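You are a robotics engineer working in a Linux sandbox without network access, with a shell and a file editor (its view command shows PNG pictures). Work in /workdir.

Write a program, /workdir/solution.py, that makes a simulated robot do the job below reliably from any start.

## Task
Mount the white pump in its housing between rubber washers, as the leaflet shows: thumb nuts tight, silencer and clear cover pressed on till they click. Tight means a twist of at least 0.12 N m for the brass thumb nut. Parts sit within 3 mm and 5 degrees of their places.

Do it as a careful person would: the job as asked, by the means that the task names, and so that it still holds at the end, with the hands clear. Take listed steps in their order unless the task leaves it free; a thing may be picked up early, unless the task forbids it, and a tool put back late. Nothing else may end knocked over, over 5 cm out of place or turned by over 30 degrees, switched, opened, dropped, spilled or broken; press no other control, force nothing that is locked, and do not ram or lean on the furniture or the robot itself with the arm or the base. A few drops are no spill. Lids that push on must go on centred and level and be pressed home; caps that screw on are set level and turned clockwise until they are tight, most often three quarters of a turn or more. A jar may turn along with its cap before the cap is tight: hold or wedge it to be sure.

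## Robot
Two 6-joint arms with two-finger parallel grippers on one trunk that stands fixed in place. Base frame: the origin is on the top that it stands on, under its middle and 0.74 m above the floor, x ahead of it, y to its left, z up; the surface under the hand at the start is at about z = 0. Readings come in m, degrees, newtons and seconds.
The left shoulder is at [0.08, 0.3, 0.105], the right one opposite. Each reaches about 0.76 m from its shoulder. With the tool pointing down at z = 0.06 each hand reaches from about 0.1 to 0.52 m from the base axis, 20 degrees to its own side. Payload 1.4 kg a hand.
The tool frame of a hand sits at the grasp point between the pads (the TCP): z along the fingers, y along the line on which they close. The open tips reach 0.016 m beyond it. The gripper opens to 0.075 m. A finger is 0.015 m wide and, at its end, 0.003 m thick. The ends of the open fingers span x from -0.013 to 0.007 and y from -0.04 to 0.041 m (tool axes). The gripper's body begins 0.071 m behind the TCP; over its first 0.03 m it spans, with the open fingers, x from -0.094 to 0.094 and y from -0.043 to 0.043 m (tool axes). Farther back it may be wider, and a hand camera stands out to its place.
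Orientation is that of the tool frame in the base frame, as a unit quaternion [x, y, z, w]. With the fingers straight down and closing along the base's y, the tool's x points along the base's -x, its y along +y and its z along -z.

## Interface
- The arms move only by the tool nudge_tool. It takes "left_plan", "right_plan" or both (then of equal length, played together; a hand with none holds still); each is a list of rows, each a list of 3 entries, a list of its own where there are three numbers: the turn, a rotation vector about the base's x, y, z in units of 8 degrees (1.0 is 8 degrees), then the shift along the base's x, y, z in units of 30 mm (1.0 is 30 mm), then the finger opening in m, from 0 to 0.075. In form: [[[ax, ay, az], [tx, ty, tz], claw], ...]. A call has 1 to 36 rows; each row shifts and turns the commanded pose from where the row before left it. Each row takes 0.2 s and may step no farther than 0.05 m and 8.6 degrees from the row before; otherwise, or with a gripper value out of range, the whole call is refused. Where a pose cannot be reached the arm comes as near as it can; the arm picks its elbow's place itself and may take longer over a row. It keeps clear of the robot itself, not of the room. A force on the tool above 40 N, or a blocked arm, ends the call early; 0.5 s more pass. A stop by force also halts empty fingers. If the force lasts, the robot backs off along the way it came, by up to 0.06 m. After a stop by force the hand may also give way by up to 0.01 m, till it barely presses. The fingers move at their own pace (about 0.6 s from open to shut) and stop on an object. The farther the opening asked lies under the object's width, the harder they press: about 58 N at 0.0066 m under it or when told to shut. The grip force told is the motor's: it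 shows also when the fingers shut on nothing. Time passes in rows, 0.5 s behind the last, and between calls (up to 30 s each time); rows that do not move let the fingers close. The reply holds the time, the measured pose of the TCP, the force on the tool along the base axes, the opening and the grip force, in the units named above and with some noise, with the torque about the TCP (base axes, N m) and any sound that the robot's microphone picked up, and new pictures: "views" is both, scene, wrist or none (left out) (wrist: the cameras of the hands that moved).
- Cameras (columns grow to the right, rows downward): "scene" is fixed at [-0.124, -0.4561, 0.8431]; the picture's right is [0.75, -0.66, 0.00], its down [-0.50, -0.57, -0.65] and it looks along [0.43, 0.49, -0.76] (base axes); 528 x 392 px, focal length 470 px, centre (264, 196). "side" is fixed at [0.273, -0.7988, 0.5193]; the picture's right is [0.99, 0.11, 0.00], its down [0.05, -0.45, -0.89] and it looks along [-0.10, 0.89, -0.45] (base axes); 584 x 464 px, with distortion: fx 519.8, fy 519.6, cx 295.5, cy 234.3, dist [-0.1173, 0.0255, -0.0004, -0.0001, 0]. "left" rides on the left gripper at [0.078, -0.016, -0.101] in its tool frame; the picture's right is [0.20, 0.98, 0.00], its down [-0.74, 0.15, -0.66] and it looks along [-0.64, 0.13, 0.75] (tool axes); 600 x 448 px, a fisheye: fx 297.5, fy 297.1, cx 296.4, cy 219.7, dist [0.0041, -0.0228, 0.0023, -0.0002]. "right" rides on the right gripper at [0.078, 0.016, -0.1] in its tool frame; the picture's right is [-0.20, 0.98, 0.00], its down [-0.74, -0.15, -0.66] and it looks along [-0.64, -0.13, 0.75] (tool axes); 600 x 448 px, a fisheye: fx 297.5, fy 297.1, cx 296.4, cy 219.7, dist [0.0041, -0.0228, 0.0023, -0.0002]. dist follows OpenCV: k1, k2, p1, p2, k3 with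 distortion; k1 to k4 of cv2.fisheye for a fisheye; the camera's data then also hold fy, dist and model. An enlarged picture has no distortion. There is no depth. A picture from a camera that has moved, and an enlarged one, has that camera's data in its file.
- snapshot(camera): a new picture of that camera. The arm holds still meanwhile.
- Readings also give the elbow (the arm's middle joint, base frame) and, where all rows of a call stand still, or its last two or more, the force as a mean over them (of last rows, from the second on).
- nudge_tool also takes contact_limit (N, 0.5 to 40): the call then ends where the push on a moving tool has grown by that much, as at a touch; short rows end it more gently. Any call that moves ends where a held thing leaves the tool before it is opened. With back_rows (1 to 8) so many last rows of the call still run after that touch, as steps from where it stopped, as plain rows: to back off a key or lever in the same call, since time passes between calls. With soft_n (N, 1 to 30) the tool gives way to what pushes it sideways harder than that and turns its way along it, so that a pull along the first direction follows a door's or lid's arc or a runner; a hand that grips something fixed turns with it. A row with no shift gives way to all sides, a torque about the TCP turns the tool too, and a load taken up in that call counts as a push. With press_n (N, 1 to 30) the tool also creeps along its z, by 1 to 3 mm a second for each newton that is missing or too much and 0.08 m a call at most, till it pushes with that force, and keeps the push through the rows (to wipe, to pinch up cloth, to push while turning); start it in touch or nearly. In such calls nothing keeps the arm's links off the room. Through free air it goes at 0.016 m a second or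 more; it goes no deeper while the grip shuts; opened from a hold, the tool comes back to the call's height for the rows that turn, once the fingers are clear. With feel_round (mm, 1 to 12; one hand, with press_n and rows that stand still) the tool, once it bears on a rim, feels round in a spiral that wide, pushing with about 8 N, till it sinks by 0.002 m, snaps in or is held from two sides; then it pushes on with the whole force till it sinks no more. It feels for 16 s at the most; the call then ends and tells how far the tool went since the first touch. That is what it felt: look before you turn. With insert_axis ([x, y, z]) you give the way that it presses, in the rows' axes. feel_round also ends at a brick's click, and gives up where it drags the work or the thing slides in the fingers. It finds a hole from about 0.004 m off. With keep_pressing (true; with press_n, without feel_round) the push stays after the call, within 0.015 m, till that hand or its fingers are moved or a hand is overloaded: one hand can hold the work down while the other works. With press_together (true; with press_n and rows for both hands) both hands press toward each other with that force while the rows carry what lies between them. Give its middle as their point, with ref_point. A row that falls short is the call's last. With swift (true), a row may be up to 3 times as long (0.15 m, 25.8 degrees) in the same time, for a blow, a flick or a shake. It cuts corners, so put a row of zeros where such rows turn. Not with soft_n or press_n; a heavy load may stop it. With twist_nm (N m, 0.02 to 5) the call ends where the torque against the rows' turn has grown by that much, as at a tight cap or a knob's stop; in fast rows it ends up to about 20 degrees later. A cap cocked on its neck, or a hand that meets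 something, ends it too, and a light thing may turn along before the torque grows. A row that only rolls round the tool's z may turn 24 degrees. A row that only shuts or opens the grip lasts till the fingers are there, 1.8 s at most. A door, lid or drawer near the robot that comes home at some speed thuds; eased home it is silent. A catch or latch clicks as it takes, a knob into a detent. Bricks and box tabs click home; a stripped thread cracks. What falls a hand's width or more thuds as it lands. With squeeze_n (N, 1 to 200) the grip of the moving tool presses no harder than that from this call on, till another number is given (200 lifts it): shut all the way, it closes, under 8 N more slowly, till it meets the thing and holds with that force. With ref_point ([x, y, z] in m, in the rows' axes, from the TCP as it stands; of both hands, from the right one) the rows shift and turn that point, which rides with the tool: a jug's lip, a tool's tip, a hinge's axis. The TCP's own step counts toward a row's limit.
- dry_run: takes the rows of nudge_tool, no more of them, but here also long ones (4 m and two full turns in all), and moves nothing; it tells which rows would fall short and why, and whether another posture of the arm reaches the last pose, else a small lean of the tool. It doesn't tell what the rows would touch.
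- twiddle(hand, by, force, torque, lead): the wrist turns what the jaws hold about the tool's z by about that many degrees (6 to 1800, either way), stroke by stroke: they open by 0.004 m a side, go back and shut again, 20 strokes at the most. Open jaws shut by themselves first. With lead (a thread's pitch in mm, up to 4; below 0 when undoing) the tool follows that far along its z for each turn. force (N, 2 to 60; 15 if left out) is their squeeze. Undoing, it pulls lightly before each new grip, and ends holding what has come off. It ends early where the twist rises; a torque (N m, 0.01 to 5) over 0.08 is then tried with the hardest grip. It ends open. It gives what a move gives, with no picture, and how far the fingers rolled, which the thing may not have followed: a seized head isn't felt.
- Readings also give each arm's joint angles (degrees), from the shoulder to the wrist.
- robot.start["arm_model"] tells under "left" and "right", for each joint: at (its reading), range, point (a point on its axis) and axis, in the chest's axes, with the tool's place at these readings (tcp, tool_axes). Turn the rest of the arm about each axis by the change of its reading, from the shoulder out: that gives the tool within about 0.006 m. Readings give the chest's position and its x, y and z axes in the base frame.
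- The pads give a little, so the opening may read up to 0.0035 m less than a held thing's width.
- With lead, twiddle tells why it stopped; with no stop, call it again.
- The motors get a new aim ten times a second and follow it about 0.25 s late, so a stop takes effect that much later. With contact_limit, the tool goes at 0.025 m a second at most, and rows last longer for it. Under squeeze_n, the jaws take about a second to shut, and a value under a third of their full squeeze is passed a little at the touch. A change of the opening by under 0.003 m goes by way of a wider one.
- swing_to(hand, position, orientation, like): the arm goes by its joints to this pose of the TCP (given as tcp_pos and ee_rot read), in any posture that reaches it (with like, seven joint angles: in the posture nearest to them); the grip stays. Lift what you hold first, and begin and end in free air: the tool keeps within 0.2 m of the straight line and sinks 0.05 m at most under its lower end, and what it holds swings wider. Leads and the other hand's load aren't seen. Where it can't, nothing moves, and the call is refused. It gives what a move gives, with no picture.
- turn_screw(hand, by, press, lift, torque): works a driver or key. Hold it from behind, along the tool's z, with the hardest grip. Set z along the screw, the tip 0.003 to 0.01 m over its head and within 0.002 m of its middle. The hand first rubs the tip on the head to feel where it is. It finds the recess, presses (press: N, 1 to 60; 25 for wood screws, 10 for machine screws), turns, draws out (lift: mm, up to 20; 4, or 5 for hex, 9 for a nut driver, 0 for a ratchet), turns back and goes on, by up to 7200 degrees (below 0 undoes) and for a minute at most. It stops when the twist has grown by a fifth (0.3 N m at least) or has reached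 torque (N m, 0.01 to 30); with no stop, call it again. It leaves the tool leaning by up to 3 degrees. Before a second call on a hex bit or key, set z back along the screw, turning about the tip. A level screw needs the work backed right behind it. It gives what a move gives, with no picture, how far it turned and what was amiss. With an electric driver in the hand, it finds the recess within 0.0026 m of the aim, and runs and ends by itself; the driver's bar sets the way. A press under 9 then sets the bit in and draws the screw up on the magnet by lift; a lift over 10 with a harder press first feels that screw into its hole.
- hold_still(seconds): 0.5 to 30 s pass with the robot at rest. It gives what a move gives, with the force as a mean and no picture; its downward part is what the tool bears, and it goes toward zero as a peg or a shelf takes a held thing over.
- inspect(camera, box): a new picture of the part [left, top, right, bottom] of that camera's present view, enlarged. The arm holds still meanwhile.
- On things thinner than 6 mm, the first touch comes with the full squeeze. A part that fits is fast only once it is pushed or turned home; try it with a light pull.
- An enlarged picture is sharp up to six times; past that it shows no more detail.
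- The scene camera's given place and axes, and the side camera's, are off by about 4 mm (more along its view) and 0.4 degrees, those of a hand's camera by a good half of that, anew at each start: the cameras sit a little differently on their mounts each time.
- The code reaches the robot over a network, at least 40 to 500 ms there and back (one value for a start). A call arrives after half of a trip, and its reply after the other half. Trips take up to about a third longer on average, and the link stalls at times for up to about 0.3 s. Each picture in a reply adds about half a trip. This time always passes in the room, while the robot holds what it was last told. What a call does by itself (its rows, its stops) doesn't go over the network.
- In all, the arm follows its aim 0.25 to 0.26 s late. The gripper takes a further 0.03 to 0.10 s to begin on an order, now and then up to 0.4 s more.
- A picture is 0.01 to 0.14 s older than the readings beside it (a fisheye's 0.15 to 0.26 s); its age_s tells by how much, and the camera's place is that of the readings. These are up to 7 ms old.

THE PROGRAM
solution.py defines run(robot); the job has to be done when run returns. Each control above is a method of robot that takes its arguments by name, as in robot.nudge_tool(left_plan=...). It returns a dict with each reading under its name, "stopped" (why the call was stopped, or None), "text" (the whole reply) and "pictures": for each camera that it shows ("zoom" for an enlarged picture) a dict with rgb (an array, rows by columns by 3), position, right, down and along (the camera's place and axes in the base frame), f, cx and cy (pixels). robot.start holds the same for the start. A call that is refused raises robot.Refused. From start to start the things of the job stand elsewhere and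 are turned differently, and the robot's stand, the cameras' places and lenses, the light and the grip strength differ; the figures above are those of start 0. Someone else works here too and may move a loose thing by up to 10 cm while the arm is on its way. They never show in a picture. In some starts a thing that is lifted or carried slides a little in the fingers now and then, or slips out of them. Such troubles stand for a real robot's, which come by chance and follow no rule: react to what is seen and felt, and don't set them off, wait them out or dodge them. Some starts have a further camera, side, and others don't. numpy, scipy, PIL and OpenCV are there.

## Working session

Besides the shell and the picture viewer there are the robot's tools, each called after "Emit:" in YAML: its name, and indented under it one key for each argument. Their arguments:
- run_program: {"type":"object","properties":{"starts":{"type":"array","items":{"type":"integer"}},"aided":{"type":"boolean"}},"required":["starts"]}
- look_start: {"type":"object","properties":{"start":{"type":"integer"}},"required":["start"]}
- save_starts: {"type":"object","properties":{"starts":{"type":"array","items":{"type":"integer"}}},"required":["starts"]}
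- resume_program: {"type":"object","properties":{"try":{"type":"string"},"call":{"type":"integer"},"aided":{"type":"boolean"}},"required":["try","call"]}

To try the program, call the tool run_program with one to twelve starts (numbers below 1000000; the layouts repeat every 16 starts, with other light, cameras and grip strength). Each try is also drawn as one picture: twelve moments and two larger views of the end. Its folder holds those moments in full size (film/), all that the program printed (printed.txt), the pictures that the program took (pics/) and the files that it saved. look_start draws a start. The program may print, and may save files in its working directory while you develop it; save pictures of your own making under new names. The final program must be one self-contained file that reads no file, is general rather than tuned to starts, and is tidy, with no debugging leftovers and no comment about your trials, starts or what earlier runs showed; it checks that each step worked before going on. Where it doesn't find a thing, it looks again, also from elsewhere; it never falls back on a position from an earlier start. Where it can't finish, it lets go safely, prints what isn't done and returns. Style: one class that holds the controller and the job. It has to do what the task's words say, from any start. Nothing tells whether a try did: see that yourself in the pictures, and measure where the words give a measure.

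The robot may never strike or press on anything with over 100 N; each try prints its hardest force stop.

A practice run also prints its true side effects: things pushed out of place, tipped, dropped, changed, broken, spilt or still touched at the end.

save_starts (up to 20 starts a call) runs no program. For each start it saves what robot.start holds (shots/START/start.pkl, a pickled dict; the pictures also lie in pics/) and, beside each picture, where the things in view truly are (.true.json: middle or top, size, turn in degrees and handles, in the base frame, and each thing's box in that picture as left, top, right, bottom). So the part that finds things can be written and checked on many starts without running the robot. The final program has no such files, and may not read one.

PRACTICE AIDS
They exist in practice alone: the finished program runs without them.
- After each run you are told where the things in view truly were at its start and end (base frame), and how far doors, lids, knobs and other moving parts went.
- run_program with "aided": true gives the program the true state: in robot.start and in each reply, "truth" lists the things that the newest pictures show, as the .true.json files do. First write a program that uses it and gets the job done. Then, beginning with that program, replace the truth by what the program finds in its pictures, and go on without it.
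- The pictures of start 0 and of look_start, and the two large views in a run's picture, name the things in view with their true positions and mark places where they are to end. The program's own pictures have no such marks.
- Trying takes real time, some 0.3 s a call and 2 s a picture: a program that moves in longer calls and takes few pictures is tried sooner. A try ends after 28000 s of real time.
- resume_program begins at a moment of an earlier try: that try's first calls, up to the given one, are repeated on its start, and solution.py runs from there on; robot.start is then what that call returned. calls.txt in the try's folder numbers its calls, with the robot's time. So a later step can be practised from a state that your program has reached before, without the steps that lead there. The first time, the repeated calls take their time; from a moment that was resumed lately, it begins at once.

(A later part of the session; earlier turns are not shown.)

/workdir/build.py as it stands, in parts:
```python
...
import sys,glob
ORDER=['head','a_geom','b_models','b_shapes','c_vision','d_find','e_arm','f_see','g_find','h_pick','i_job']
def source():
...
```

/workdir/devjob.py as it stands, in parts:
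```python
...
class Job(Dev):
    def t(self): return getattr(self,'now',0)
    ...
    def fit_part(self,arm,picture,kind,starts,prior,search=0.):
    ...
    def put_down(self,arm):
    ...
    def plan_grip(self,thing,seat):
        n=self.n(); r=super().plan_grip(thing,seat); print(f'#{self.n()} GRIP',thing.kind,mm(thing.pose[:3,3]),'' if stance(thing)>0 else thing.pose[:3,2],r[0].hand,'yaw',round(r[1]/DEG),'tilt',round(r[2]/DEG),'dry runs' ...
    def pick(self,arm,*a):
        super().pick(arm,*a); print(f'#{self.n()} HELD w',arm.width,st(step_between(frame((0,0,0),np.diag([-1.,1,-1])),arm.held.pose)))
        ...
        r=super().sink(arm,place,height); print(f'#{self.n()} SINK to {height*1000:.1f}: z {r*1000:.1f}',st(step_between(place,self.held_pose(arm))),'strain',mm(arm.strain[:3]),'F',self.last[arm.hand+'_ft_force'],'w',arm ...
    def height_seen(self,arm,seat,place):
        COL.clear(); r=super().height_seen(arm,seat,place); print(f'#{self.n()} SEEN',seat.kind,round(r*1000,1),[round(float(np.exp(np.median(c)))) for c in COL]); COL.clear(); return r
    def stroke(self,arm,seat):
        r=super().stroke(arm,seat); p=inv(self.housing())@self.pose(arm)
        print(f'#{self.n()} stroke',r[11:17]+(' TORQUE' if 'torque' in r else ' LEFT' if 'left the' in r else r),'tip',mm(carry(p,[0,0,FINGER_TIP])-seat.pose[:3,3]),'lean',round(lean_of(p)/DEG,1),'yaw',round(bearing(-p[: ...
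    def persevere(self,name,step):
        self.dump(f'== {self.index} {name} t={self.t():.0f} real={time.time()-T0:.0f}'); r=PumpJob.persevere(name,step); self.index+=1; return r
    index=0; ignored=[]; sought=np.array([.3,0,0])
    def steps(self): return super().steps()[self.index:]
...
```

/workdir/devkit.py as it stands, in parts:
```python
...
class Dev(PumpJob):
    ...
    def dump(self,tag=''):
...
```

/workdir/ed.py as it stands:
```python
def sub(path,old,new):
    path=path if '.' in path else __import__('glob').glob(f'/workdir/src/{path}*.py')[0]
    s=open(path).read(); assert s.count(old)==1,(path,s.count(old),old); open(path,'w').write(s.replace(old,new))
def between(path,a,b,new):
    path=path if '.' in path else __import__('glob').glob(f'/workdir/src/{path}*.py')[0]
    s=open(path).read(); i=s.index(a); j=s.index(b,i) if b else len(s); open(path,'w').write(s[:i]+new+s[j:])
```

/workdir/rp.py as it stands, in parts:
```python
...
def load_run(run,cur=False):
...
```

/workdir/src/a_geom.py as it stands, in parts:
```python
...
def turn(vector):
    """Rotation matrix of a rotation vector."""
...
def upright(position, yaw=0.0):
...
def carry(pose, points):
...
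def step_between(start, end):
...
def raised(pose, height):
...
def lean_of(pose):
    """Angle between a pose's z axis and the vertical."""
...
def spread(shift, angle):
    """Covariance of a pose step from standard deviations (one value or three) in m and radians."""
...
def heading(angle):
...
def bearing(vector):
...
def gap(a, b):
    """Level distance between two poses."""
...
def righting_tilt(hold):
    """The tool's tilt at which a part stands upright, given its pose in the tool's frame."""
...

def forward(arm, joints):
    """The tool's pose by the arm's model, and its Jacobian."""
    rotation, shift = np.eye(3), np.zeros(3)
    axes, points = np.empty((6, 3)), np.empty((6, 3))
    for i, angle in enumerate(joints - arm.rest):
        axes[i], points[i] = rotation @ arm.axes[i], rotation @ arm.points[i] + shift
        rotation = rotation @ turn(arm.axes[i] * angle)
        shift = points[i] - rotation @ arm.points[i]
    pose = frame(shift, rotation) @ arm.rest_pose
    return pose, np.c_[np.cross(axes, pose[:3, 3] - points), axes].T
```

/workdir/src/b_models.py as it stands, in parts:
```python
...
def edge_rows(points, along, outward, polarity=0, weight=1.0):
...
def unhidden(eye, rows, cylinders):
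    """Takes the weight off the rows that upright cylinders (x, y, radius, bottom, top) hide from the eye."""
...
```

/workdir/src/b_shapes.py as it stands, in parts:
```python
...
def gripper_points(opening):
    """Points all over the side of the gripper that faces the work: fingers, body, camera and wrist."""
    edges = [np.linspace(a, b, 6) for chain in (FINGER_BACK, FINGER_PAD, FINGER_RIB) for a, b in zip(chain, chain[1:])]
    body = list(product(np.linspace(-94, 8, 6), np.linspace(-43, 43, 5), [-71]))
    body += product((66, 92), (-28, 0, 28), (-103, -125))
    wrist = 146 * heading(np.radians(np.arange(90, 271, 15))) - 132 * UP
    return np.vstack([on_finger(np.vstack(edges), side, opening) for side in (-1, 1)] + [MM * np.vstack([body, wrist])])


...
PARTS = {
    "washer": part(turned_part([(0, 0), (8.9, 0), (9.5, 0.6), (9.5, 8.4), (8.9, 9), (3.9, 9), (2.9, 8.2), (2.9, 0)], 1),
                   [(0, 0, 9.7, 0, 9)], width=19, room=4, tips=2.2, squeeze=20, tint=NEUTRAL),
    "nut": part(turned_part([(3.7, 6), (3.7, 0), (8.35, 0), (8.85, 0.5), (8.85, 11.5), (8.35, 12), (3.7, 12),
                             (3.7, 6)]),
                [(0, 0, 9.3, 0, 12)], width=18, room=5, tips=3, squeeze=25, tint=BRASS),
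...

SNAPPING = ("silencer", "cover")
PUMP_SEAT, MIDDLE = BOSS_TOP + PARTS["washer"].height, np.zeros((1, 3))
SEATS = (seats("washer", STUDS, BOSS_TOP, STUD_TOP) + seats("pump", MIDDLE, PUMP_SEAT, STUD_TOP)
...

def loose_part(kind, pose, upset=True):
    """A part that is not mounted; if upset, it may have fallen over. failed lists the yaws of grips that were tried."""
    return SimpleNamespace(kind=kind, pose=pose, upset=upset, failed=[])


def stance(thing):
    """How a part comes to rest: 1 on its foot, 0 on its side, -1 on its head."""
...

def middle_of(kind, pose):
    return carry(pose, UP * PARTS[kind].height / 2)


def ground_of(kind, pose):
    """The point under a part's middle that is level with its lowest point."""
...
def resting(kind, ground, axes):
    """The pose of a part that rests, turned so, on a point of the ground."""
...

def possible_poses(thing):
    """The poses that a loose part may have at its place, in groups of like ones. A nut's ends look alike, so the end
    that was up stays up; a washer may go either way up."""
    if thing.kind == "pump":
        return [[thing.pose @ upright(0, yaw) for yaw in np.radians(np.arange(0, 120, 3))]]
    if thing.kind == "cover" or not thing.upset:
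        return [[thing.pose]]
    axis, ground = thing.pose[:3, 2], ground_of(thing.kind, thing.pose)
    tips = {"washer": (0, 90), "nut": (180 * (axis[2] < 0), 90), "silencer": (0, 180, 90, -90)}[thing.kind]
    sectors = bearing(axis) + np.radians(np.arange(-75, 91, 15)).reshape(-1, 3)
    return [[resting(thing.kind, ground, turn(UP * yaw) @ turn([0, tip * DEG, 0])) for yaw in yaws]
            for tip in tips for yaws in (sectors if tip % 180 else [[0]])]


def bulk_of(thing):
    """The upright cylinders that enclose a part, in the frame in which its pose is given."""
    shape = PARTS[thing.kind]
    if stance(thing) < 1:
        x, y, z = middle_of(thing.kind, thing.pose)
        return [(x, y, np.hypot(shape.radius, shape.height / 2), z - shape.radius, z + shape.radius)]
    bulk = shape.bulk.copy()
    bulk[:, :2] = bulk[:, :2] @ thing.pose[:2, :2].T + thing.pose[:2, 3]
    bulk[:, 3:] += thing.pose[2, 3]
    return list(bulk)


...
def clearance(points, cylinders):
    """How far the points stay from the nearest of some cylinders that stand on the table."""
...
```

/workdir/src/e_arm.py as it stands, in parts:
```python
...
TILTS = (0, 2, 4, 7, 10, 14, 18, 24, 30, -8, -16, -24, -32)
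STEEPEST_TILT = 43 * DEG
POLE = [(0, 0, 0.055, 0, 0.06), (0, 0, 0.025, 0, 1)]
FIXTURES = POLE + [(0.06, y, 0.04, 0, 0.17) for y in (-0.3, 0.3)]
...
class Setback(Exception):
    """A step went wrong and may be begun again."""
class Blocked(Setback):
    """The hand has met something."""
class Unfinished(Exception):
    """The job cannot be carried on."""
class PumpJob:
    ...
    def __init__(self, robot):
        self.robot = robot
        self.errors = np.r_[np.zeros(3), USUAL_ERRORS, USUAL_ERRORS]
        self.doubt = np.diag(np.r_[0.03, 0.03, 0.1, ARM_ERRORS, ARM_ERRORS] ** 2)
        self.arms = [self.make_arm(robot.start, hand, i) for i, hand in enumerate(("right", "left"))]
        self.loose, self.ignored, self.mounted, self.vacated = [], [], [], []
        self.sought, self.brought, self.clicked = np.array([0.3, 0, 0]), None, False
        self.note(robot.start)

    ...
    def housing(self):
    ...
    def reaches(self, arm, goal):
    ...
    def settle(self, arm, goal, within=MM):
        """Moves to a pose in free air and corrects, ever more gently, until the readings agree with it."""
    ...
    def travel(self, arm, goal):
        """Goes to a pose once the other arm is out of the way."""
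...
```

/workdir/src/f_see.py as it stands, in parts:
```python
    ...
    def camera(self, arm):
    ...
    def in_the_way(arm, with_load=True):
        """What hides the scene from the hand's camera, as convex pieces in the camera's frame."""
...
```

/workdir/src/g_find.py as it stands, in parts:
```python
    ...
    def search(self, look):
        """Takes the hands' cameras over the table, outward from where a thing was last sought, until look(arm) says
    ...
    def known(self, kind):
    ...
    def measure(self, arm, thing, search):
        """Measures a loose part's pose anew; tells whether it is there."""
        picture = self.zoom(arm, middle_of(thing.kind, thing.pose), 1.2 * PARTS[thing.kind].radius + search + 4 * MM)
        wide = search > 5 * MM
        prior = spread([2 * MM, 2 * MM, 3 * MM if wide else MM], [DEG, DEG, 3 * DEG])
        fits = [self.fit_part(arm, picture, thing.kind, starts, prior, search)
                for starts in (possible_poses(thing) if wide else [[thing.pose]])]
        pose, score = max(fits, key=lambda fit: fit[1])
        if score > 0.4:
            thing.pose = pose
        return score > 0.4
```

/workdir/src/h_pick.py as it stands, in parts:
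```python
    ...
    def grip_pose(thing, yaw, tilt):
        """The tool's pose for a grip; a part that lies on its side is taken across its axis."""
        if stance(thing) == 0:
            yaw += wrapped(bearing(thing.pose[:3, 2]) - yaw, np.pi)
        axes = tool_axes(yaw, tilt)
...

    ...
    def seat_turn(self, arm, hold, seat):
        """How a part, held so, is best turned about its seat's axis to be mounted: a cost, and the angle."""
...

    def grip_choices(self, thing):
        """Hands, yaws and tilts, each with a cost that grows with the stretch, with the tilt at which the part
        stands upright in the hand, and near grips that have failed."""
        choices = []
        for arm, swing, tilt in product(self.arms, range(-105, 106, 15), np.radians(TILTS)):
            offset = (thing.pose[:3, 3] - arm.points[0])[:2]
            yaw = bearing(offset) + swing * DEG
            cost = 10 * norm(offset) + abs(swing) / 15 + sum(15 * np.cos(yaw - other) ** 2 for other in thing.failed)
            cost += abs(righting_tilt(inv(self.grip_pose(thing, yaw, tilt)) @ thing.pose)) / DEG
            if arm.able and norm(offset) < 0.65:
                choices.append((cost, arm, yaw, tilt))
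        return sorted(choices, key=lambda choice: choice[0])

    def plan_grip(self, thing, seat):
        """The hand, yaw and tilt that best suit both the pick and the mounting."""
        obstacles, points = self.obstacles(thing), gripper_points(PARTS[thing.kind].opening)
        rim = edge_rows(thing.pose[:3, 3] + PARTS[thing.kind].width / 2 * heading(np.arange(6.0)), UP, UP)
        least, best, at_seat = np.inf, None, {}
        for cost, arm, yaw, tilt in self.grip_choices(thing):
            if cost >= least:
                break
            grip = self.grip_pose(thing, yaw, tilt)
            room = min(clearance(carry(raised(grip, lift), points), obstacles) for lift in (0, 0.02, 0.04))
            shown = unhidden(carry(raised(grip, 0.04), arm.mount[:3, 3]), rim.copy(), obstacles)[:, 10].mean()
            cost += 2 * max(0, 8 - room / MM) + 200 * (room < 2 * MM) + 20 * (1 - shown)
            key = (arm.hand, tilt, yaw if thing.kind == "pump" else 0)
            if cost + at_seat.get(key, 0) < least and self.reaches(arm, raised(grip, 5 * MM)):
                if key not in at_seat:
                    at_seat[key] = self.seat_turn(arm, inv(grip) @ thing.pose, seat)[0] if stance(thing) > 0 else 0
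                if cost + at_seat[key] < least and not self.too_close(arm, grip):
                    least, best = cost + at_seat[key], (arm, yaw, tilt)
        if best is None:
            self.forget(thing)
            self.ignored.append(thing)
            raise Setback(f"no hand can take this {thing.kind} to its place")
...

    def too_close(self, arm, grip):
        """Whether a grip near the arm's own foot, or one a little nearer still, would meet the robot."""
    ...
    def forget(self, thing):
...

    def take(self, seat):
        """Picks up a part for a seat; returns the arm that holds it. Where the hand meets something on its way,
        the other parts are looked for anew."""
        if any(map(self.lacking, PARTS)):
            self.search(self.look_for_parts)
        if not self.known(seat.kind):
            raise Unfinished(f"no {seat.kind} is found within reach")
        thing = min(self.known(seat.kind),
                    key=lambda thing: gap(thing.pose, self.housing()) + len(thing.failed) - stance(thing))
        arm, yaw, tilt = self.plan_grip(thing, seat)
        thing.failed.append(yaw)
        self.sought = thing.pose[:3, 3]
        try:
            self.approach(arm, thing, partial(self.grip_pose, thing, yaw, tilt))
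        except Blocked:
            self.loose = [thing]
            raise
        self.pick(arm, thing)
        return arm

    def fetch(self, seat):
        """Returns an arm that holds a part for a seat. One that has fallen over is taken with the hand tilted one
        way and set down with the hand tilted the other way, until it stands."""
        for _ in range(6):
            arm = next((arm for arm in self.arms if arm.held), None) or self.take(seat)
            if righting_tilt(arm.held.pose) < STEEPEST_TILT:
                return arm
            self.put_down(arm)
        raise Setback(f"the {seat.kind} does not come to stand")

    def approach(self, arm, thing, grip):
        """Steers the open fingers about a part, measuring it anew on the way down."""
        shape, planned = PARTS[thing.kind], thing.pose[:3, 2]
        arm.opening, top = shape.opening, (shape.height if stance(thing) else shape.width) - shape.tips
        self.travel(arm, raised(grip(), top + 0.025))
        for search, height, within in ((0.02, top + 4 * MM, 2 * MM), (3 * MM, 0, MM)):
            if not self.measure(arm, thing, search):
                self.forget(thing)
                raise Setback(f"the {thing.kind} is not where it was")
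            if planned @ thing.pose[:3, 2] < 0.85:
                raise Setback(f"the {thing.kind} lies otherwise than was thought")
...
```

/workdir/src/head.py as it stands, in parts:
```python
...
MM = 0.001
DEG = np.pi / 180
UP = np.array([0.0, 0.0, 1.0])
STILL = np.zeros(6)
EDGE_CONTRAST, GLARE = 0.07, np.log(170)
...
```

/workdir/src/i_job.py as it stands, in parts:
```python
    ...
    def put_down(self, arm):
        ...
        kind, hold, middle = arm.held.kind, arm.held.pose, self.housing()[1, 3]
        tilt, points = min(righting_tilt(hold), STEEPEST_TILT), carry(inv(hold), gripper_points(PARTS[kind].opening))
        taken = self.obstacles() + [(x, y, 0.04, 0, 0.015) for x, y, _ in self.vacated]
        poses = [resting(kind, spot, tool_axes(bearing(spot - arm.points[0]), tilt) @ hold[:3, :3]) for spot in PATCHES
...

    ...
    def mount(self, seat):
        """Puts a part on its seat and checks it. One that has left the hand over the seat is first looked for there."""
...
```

View /workdir/tmp/m.png

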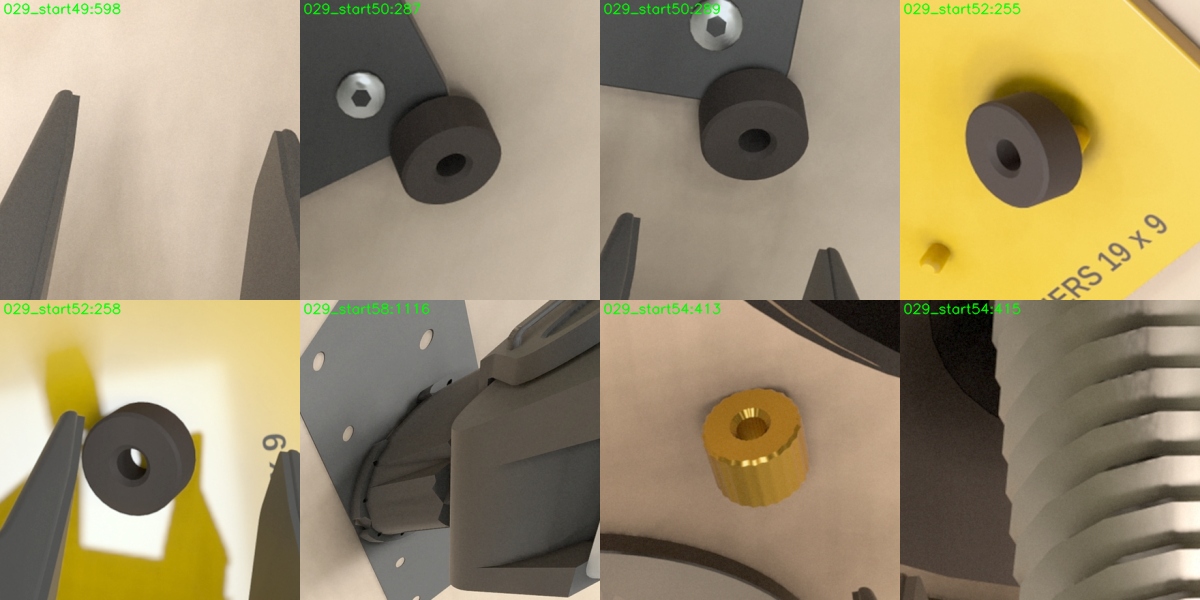

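```bash
cd /workdir && cat > t21.py <<'E'
# collects all wide measurements of upset parts by replay
import sys,glob,pickle,io,contextlib,numpy as np,cv2,os
import rp
NAMES={'nut':'brass thumb nut','silencer':'blue silencer','washer':'thick rubber washer'}
def collect(run):
    d,ns=rp.load_run(run); out=[]; J=ns['PumpJob']; m0=J.measure; ns['Dev'].shot=lambda s,t: ns['FITS'].clear(); ns['Dev'].dump=lambda s,t='':None
    R=ns['Replay'](d+'/log.pkl'); ns['XJob'].truth=lambda *a:''
    def measure(self,arm,thing,search):
        before=thing.pose.copy(); r=m0(self,arm,thing,search); n=len(R.log)-1
        if thing.upset and search>.005 and thing.kind in NAMES:
            rep=R.L[n][2]; T=rep.get('truth'); T=T.get('things') if isinstance(T,dict) else T
            T=[t for t in T or [] if t['name']==NAMES[thing.kind] and np.linalg.norm(np.array(t['centre'][:2])-before[:2,3])<.035]
            T.sort(key=lambda t:np.linalg.norm(np.array(t['centre'][:2])-before[:2,3]))
            out.append(dict(run=run,n=n,kind=thing.kind,pose=before,search=search,pic=rep['pictures']['zoom'],camera=self.camera(arm),blockers=self.in_the_way(arm,False),truth=T[0] if T else None))
        return r
    J.measure=measure
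    with contextlib.redirect_stdout(io.StringIO()) as f, contextlib.redirect_stderr(io.StringIO()):
        try: ns['main'](R)
        except ns['EndOfLog']: pass
    print(run,len(R.log),len(R.L),len(out),flush=True); return out
if __name__=='__main__':
    from multiprocessing import Pool
    runs=sorted(os.path.basename(d) for a in sys.argv[2:] for d in glob.glob(f'runs/{a}*'))
    pickle.dump(sum(Pool(2).map(collect,runs,1),[]),open(sys.argv[1],'wb'))
E
OMP_NUM_THREADS=1 nohup python t21.py tmp/upset.pkl 029 028_start49 028_start54 > tmp/t21.out 2>&1 &
python - <<'E'
import sys; sys.path.insert(0,'/workdir')
from ed import *
between('b_shapes','def loose_part','def middle_of','''def loose_part(kind, pose, upset=True):
    """A part that is not mounted; if upset, it may lean or have fallen over."""
    return SimpleNamespace(kind=kind, pose=pose, upset=upset)


''')
between('b_shapes','def possible_poses','def bulk_of','''def possible_poses(thing):
    """The poses that a loose part may have at its place, in groups of like ones, each with how far it may lean from
    them. A nut's ends look alike, so the end that was up stays up; a washer may go either way up."""
    if thing.kind == "pump":
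        return [([thing.pose @ upright(0, yaw) for yaw in np.radians(np.arange(0, 120, 3))], DEG)]
    if thing.kind == "cover" or not thing.upset:
        return [([thing.pose], DEG)]
    axis, ground = thing.pose[:3, 2], ground_of(thing.kind, thing.pose)
    flip = 180 * (thing.kind == "nut" and axis[2] < 0)
    tips = [flip, flip + 25, flip - 25, 90] + [-90, 155, -155, 180] * (thing.kind == "silencer")
    sectors = bearing(axis) + np.radians(np.arange(-80, 81, 20)).reshape(-1, 3)
    return [([resting(thing.kind, ground, turn(UP * yaw) @ turn([0, tip * DEG, 0])) for yaw in yaws],
             10 * DEG if tip % 90 else DEG) for tip in tips for yaws in (sectors if tip % 180 else [[0]])]


''')
sub('b_shapes','    if stance(thing) < 1:\n','    if thing.pose[2, 2] < np.cos(LEANING):\n')
sub('b_shapes','SNAPPING = ("silencer", "cover")\n','SNAPPING, LEANING = ("silencer", "cover"), 8 * DEG\n')
sub('b_shapes','''    body = list(product(np.linspace(-94, 8, 6), np.linspace(-43, 43, 5), [-71]))
    body += product((66, 92), (-28, 0, 28), (-103, -125))
''','''    body = list(product(range(-94, 10, 10), np.linspace(-43, 43, 9), [-71]))
    body += product(np.linspace(66, 92, 4), np.linspace(-28, 28, 7), (-103, -114, -125))
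''')
between('g_','        wide = search','        if score > 0.4','''        wide, fits = search > 5 * MM, []
        for starts, lean in possible_poses(thing) if wide else [([thing.pose], DEG)]:
            prior = spread([2 * MM, 2 * MM, 3 * MM if wide else MM], [lean, lean, 3 * DEG])
            pose, score = self.fit_part(arm, picture, thing.kind, starts, prior, search)
            fits.append((pose, score - 0.1 * (lean > DEG or lean_of(pose) > LEANING)))
        pose, score = max(fits, key=lambda fit: fit[1])
''')
sub('h_','''        """The tool's pose for a grip; a part that lies on its side is taken across its axis."""
        if stance(thing) == 0:''','''        """The tool's pose for a grip; a part that leans or lies on its side is taken across its axis."""
        if lean_of(thing.pose) > LEANING:''')
between('h_','    def grip_choices','        if best is None','''    def grip_choices(self, thing):
        """Hands, yaws and tilts, each with a cost that grows with the stretch, with the tilt at which the part
        stands upright in the hand, and near grips that were tried here before."""
        choices, tried = [], [grip for grip in self.tried if gap(grip, thing.pose) < 0.025]
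        for arm, swing, tilt in product(self.arms, range(-105, 106, 15), np.radians(TILTS)):
            offset = (thing.pose[:3, 3] - arm.points[0])[:2]
            yaw = bearing(offset) + swing * DEG
            grip = self.grip_pose(thing, yaw, tilt)
            cost = 10 * norm(offset) + abs(swing) / 15 + abs(righting_tilt(inv(grip) @ thing.pose)) / DEG
            cost += sum(15 * (grip[:3, 1] @ other[:3, 1]) ** 2 * (grip[:3, 2] @ other[:3, 2]) ** 16 for other in tried)
            if arm.able and norm(offset) < 0.65:
                choices.append((cost, arm, yaw, tilt))
        return sorted(choices, key=lambda choice: choice[0])

    def plan_grip(self, thing, seat):
        """The hand, yaw and tilt that best suit both the pick and the mounting."""
        obstacles, points = self.obstacles(thing), gripper_points(PARTS[thing.kind].opening)
        rim = edge_rows(thing.pose[:3, 3] + PARTS[thing.kind].width / 2 * heading(np.arange(6.0)), UP, UP)
        least, best, at_seat, refused = np.inf, None, {}, []
        for cost, arm, yaw, tilt in self.grip_choices(thing):
            if cost >= least:
                break
            grip = self.grip_pose(thing, yaw, tilt)
            hold, lifts = inv(grip) @ thing.pose, [raised(grip, lift) for lift in (0, 0.02, 0.04)]
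            room = min(clearance(carry(pose, points), obstacles) for pose in lifts)
            shown = np.mean([unhidden(carry(pose, arm.mount[:3, 3]), rim.copy(), obstacles)[:, 10] for pose in lifts])
            cost += 2 * max(0, 8 - room / MM) + 200 * (room < 2 * MM) + 20 * (1 - shown)
            key = (arm.hand, round(righting_tilt(hold) / DEG), yaw if thing.kind == "pump" else 0)
            if cost + at_seat.get(key, 0) < least and self.reaches(arm, raised(grip, 5 * MM)):
                if key not in at_seat:
                    at_seat[key] = self.seat_turn(arm, hold, seat)[0] if can_stand(hold) else 0
                if cost + at_seat[key] < least and not self.too_close(arm, grip):
                    least, best = cost + at_seat[key], (arm, yaw, tilt)
''')
sub('h_',', at_seat, refused = np.inf, None, {}, []',', at_seat = np.inf, None, {}')
sub('a_','''def forward(arm, joints):''','''def can_stand(hold):
    """Whether the hand can tilt far enough to hold a part upright."""
    return abs(righting_tilt(hold)) < STEEPEST_TILT


def forward(arm, joints):''')
sub('e_','STEEPEST_TILT = 43 * DEG\n','')
sub('head','STILL = np','STEEPEST_TILT = 43 * DEG\nSTILL = np')
sub('e_','self.loose, self.ignored, self.mounted, self.vacated = [], [], [], []','self.loose, self.ignored, self.mounted, self.vacated, self.tried = [], [], [], [], []')
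between('h_','    def take','    def pick','''    def take(self, seat):
        """Goes for a part for a seat. Where the hand meets something, the other parts are looked for anew."""
        if any(map(self.lacking, PARTS)):
            self.search(self.look_for_parts)
        if not self.known(seat.kind):
            raise Unfinished(f"no {seat.kind} is found within reach")
        thing = min(self.known(seat.kind), key=lambda thing: gap(thing.pose, self.housing()) + thing.upset
                    + sum(gap(grip, thing.pose) < 0.025 for grip in self.tried))
        arm, yaw, tilt = self.plan_grip(thing, seat)
        grip, self.sought = partial(self.grip_pose, thing, yaw, tilt), thing.pose[:3, 3]
        try:
            if self.approach(arm, thing, grip):
                self.pick(arm, thing)
        except Blocked:
            self.loose = [other for other in self.loose if other is thing]
            raise

    def fetch(self, seat):
        """Returns an arm that holds a part for a seat. One that has fallen over is taken with the hand tilted one
        way and set down with the hand tilted the other way, until it stands."""
        for _ in range(16):
            arm = next((arm for arm in self.arms if arm.held), None)
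            if arm is None:
                self.take(seat)
            elif can_stand(arm.held.pose):
                return arm
            else:
                self.put_down(arm)
        raise Setback(f"the {seat.kind} does not come to stand")

    def approach(self, arm, thing, grip):
        """Steers the open fingers about a part, measuring it anew on the way down. Gives up, and tells so, where
        the part leans otherwise than the grip was planned for."""
        shape, planned = PARTS[thing.kind], thing.pose[:3, 2]
        top = 2 * (middle_of(thing.kind, thing.pose) - ground_of(thing.kind, thing.pose))[2] - shape.tips
        arm.opening = shape.opening
        self.tried.append(grip())
        self.travel(arm, raised(grip(), top + 0.025))
        if not self.measure(arm, thing, 0.02):
            self.forget(thing)
            raise Setback(f"the {thing.kind} is not where it was")
        if planned @ thing.pose[:3, 2] < np.cos(LEANING):
            self.tried.pop()
            return False
        self.close_in(arm, raised(grip(), top + 4 * MM), 2 * MM)
        self.measure(arm, thing, 3 * MM)
        self.close_in(arm, grip(), MM)
        return True

    def close_in(self, arm, goal, within):
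        self.settle(arm, goal, within)
        if norm(step_between(self.pose(arm), goal)[:3] * [1, 1, 0.8]) > 3 * within:
            raise Blocked("the fingers do not get about the part")

''')
sub('i_','''        tilt, points = min(righting_tilt(hold), STEEPEST_TILT), carry(inv(hold), gripper_points(PARTS[kind].opening))
''','''        tilt = np.clip(righting_tilt(hold), min(TILTS) * DEG, STEEPEST_TILT)
        points = carry(inv(hold), gripper_points(PARTS[kind].opening))
''')
s=open('devjob.py').read().replace("'' if stance(thing)>0 else","'' if thing.pose[2,2]>.99 else").replace('ignored=[];','ignored=[]; tried=[];'); open('devjob.py','w').write(s)
E
awk 'length>120 {print FILENAME": "FNR}' src/*.py; grep -n "stance\|failed" src/*.py; sleep 500; cat tmp/t21.out
```

```text
src/a_geom.py:67:    """Level distance between two poses."""
src/d_find.py:9:# and in mm its height, its radius, the distance at which it has ended and that at which the bare table shows.
src/d_find.py:42:def around(values, distance):
src/d_find.py:44:    ways = np.rint(distance / MAP_PITCH * heading(np.radians(np.arange(0, 360, 30)))[:, :2]).astype(int)
src/f_see.py:108:    def viewpoint(self, arm, point, yaw, distance):
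src/f_see.py:110:        sight = arm.mount[:3, 3] + distance * np.array([-np.sin(20 * DEG), 0, np.cos(20 * DEG)])
src/f_see.py:122:        for swing, distance in ((0, 0.26), (45, 0.22), (-45, 0.22), (0, 0.34)):
src/f_see.py:124:            if self.visit(arm, self.viewpoint(arm, middle, bearing(middle - arm.points[0]) + swing * DEG, distance)):
028_start54 270 270 11
028_start49 324 324 19
029_start49 628 628 23
029_start50 291 291 28
029_start52 260 260 17
029_start54 438 438 31
029_start55 595 595 10
029_start57 562 562 14
029_start58 1277 1277 21
029_start59 659 659 32
```

```bash
cd /workdir && ls && cp -r src src_ctx7a && wc -l src/*.py && cat build.py && cat t20.py && cat t21.py
```

```text
__pycache__
ba.py
build.py
devjob.py
devkit.py
dv.py
ed.py
fit0.py
kin.py
lg.sh
lib.py
mos.py
pics
rp.py
runs
shots
sinks.py
slides.py
solution.py
src
src_ctx4
src_ctx5a
src_ctx6a
src_ctx6b
start0
t1.py
t10.py
t11.py
t12.py
t13.py
t14.py
t15.py
t16.py
t17.py
t18.py
t19.py
t2.py
t20.py
t21.py
t3.py
t4.py
t5.py
t6.py
t7.py
t8.py
t9.py
tally.py
tmp
truth.py
x1.py
x10.py
x11.py
x12.py
x13.py
x14.py
x2.py
x3.py
x4.py
x5.py
x6.py
x7.py
x8.py
x9.py
xlib.py
xnut.py
   95 src/a_geom.py
   61 src/b_models.py
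  189 src/b_shapes.py
  151 src/c_vision.py
   62 src/d_find.py
  255 src/e_arm.py
  126 src/f_see.py
   73 src/g_find.py
  162 src/h_pick.py
   22 src/head.py
  241 src/i_job.py
 1437 total
"""build.py [final | devfile]: concatenates src/ into solution.py"""
import sys,glob
ORDER=['head','a_geom','b_models','b_shapes','c_vision','d_find','e_arm','f_see','g_find','h_pick','i_job']
def source():
    return ''.join(open(f).read() for n in ORDER for f in glob.glob(f'/workdir/src/{n}.py'))
if __name__=='__main__':
    s=source()
    if sys.argv[1]!='final':
        s+='\n'+open('/workdir/devkit.py').read()+'\n'+''.join(open(f).read() for f in sys.argv[1:])
    open('/workdir/solution.py','w').write(s)
# hypotheses on recorded pictures: for each MEAS/first fit in 028 logs and upright parts of 023
import sys,glob,re,pickle,numpy as np,cv2
sys.path.insert(0,'/workdir'); import build
ns={'__name__':'x'}; exec(build.source(),ns); ns.pop('__name__'); globals().update(ns)
def unpack(p): return {**p,'rgb':cv2.imdecode(p['rgb'],1)}
def test(d):
    L=pickle.load(open(d+'/log.pkl','rb')); out=[]; done=set()
    for l in open(d+'/log.txt'):
        m=re.match(r'#(\d+)   (nut|silencer|washer)(?:_s)? (\d\.\d+)/1.00 x3 .* at \[(.*?)\]',l)
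        if not m or m[1] in done: continue
        pic=L[int(m[1])][2]['pictures'].get('zoom'); done.add(m[1])
        if not pic or (float(m[3])<0.4 and '023' in d): continue
        pic=unpack(pic); kind=m[2]; p=np.array(m[4].split(),float)*MM; cam=camera_pose(pic)
        # centre of the zoom at the part's height (told frame)
        ray=cam[:3,:3]@np.r_[(np.array([300,300])-[pic['cx'],pic['cy']])/pic['f'],1]; dist=pic['f']/300*(1.2*PARTS[kind].radius+.024)
        z=PARTS[kind].height/2+(kind=='washer')*.004; p=cam[:3,3]+ray*(z-cam[2,3])/ray[2]
        if norm(p-cam[:3,3])<.125 : continue
        thing=loose_part(kind,upright(p-UP*PARTS[kind].height/2)); sc=[]
        v1,v2=edge_view(pic,(),2.5),edge_view(pic)
        for g in possible_poses(thing):
            st=search_outline(v1,PARTS[kind].outline,cam,g,.02); sc.append(best_fit(v2,PARTS[kind].outline,cam,st,spread([2*MM,2*MM,6*MM],[2*DEG,2*DEG,3*DEG]),FROM_AFAR[3:])[1])
        out.append((d[-11:],m[1],kind,np.round(sc,2)))
    return out
from multiprocessing import Pool
if __name__=='__main__':
    R=sum(Pool(2).map(test,sorted(sum([glob.glob(f'/workdir/runs/{a}*') for a in sys.argv[1:]],[]))),[]); pickle.dump(R,open('tmp/hyp.pkl','wb'))
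    for kind in('nut','silencer','washer'):
        A=np.array([r[3] for r in R if r[2]==kind and '023' in r[0]])
        if len(A): print(kind,len(A),'upright',np.percentile(A[:,0],[0,5,50]),'margin to others',[np.percentile(A[:,0]-A[:,k],[0,5,50]).round(2) for k in range(1,A.shape[1])])
    for r in R:
        if '028' in r[0] and (r[3].argmax()>0 and r[3].max()>r[3][0]+.02 or r[2]=='silencer'): print(*r)
# collects all wide measurements of upset parts by replay
import sys,glob,pickle,io,contextlib,numpy as np,cv2,os
import rp
NAMES={'nut':'brass thumb nut','silencer':'blue silencer','washer':'thick rubber washer'}
def collect(run):
    d,ns=rp.load_run(run); out=[]; J=ns['PumpJob']; m0=J.measure; ns['Dev'].shot=lambda s,t: ns['FITS'].clear(); ns['Dev'].dump=lambda s,t='':None
    R=ns['Replay'](d+'/log.pkl'); ns['XJob'].truth=lambda *a:''
    def measure(self,arm,thing,search):
        before=thing.pose.copy(); r=m0(self,arm,thing,search); n=len(R.log)-1
        if thing.upset and search>.005 and thing.kind in NAMES:
            rep=R.L[n][2]; T=rep.get('truth'); T=T.get('things') if isinstance(T,dict) else T
            T=[t for t in T or [] if t['name']==NAMES[thing.kind] and np.linalg.norm(np.array(t['centre'][:2])-before[:2,3])<.035]
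            T.sort(key=lambda t:np.linalg.norm(np.array(t['centre'][:2])-before[:2,3]))
            out.append(dict(run=run,n=n,kind=thing.kind,pose=before,search=search,pic=rep['pictures']['zoom'],camera=self.camera(arm),blockers=self.in_the_way(arm,False),truth=T[0] if T else None))
        return r
    J.measure=measure
    with contextlib.redirect_stdout(io.StringIO()) as f, contextlib.redirect_stderr(io.StringIO()):
        try: ns['main'](R)
        except ns['EndOfLog']: pass
    print(run,len(R.log),len(R.L),len(out),flush=True); return out
if __name__=='__main__':
    from multiprocessing import Pool
    runs=sorted(os.path.basename(d) for a in sys.argv[2:] for d in glob.glob(f'runs/{a}*'))
    pickle.dump(sum(Pool(2).map(collect,runs,1),[]),open(sys.argv[1],'wb'))
```

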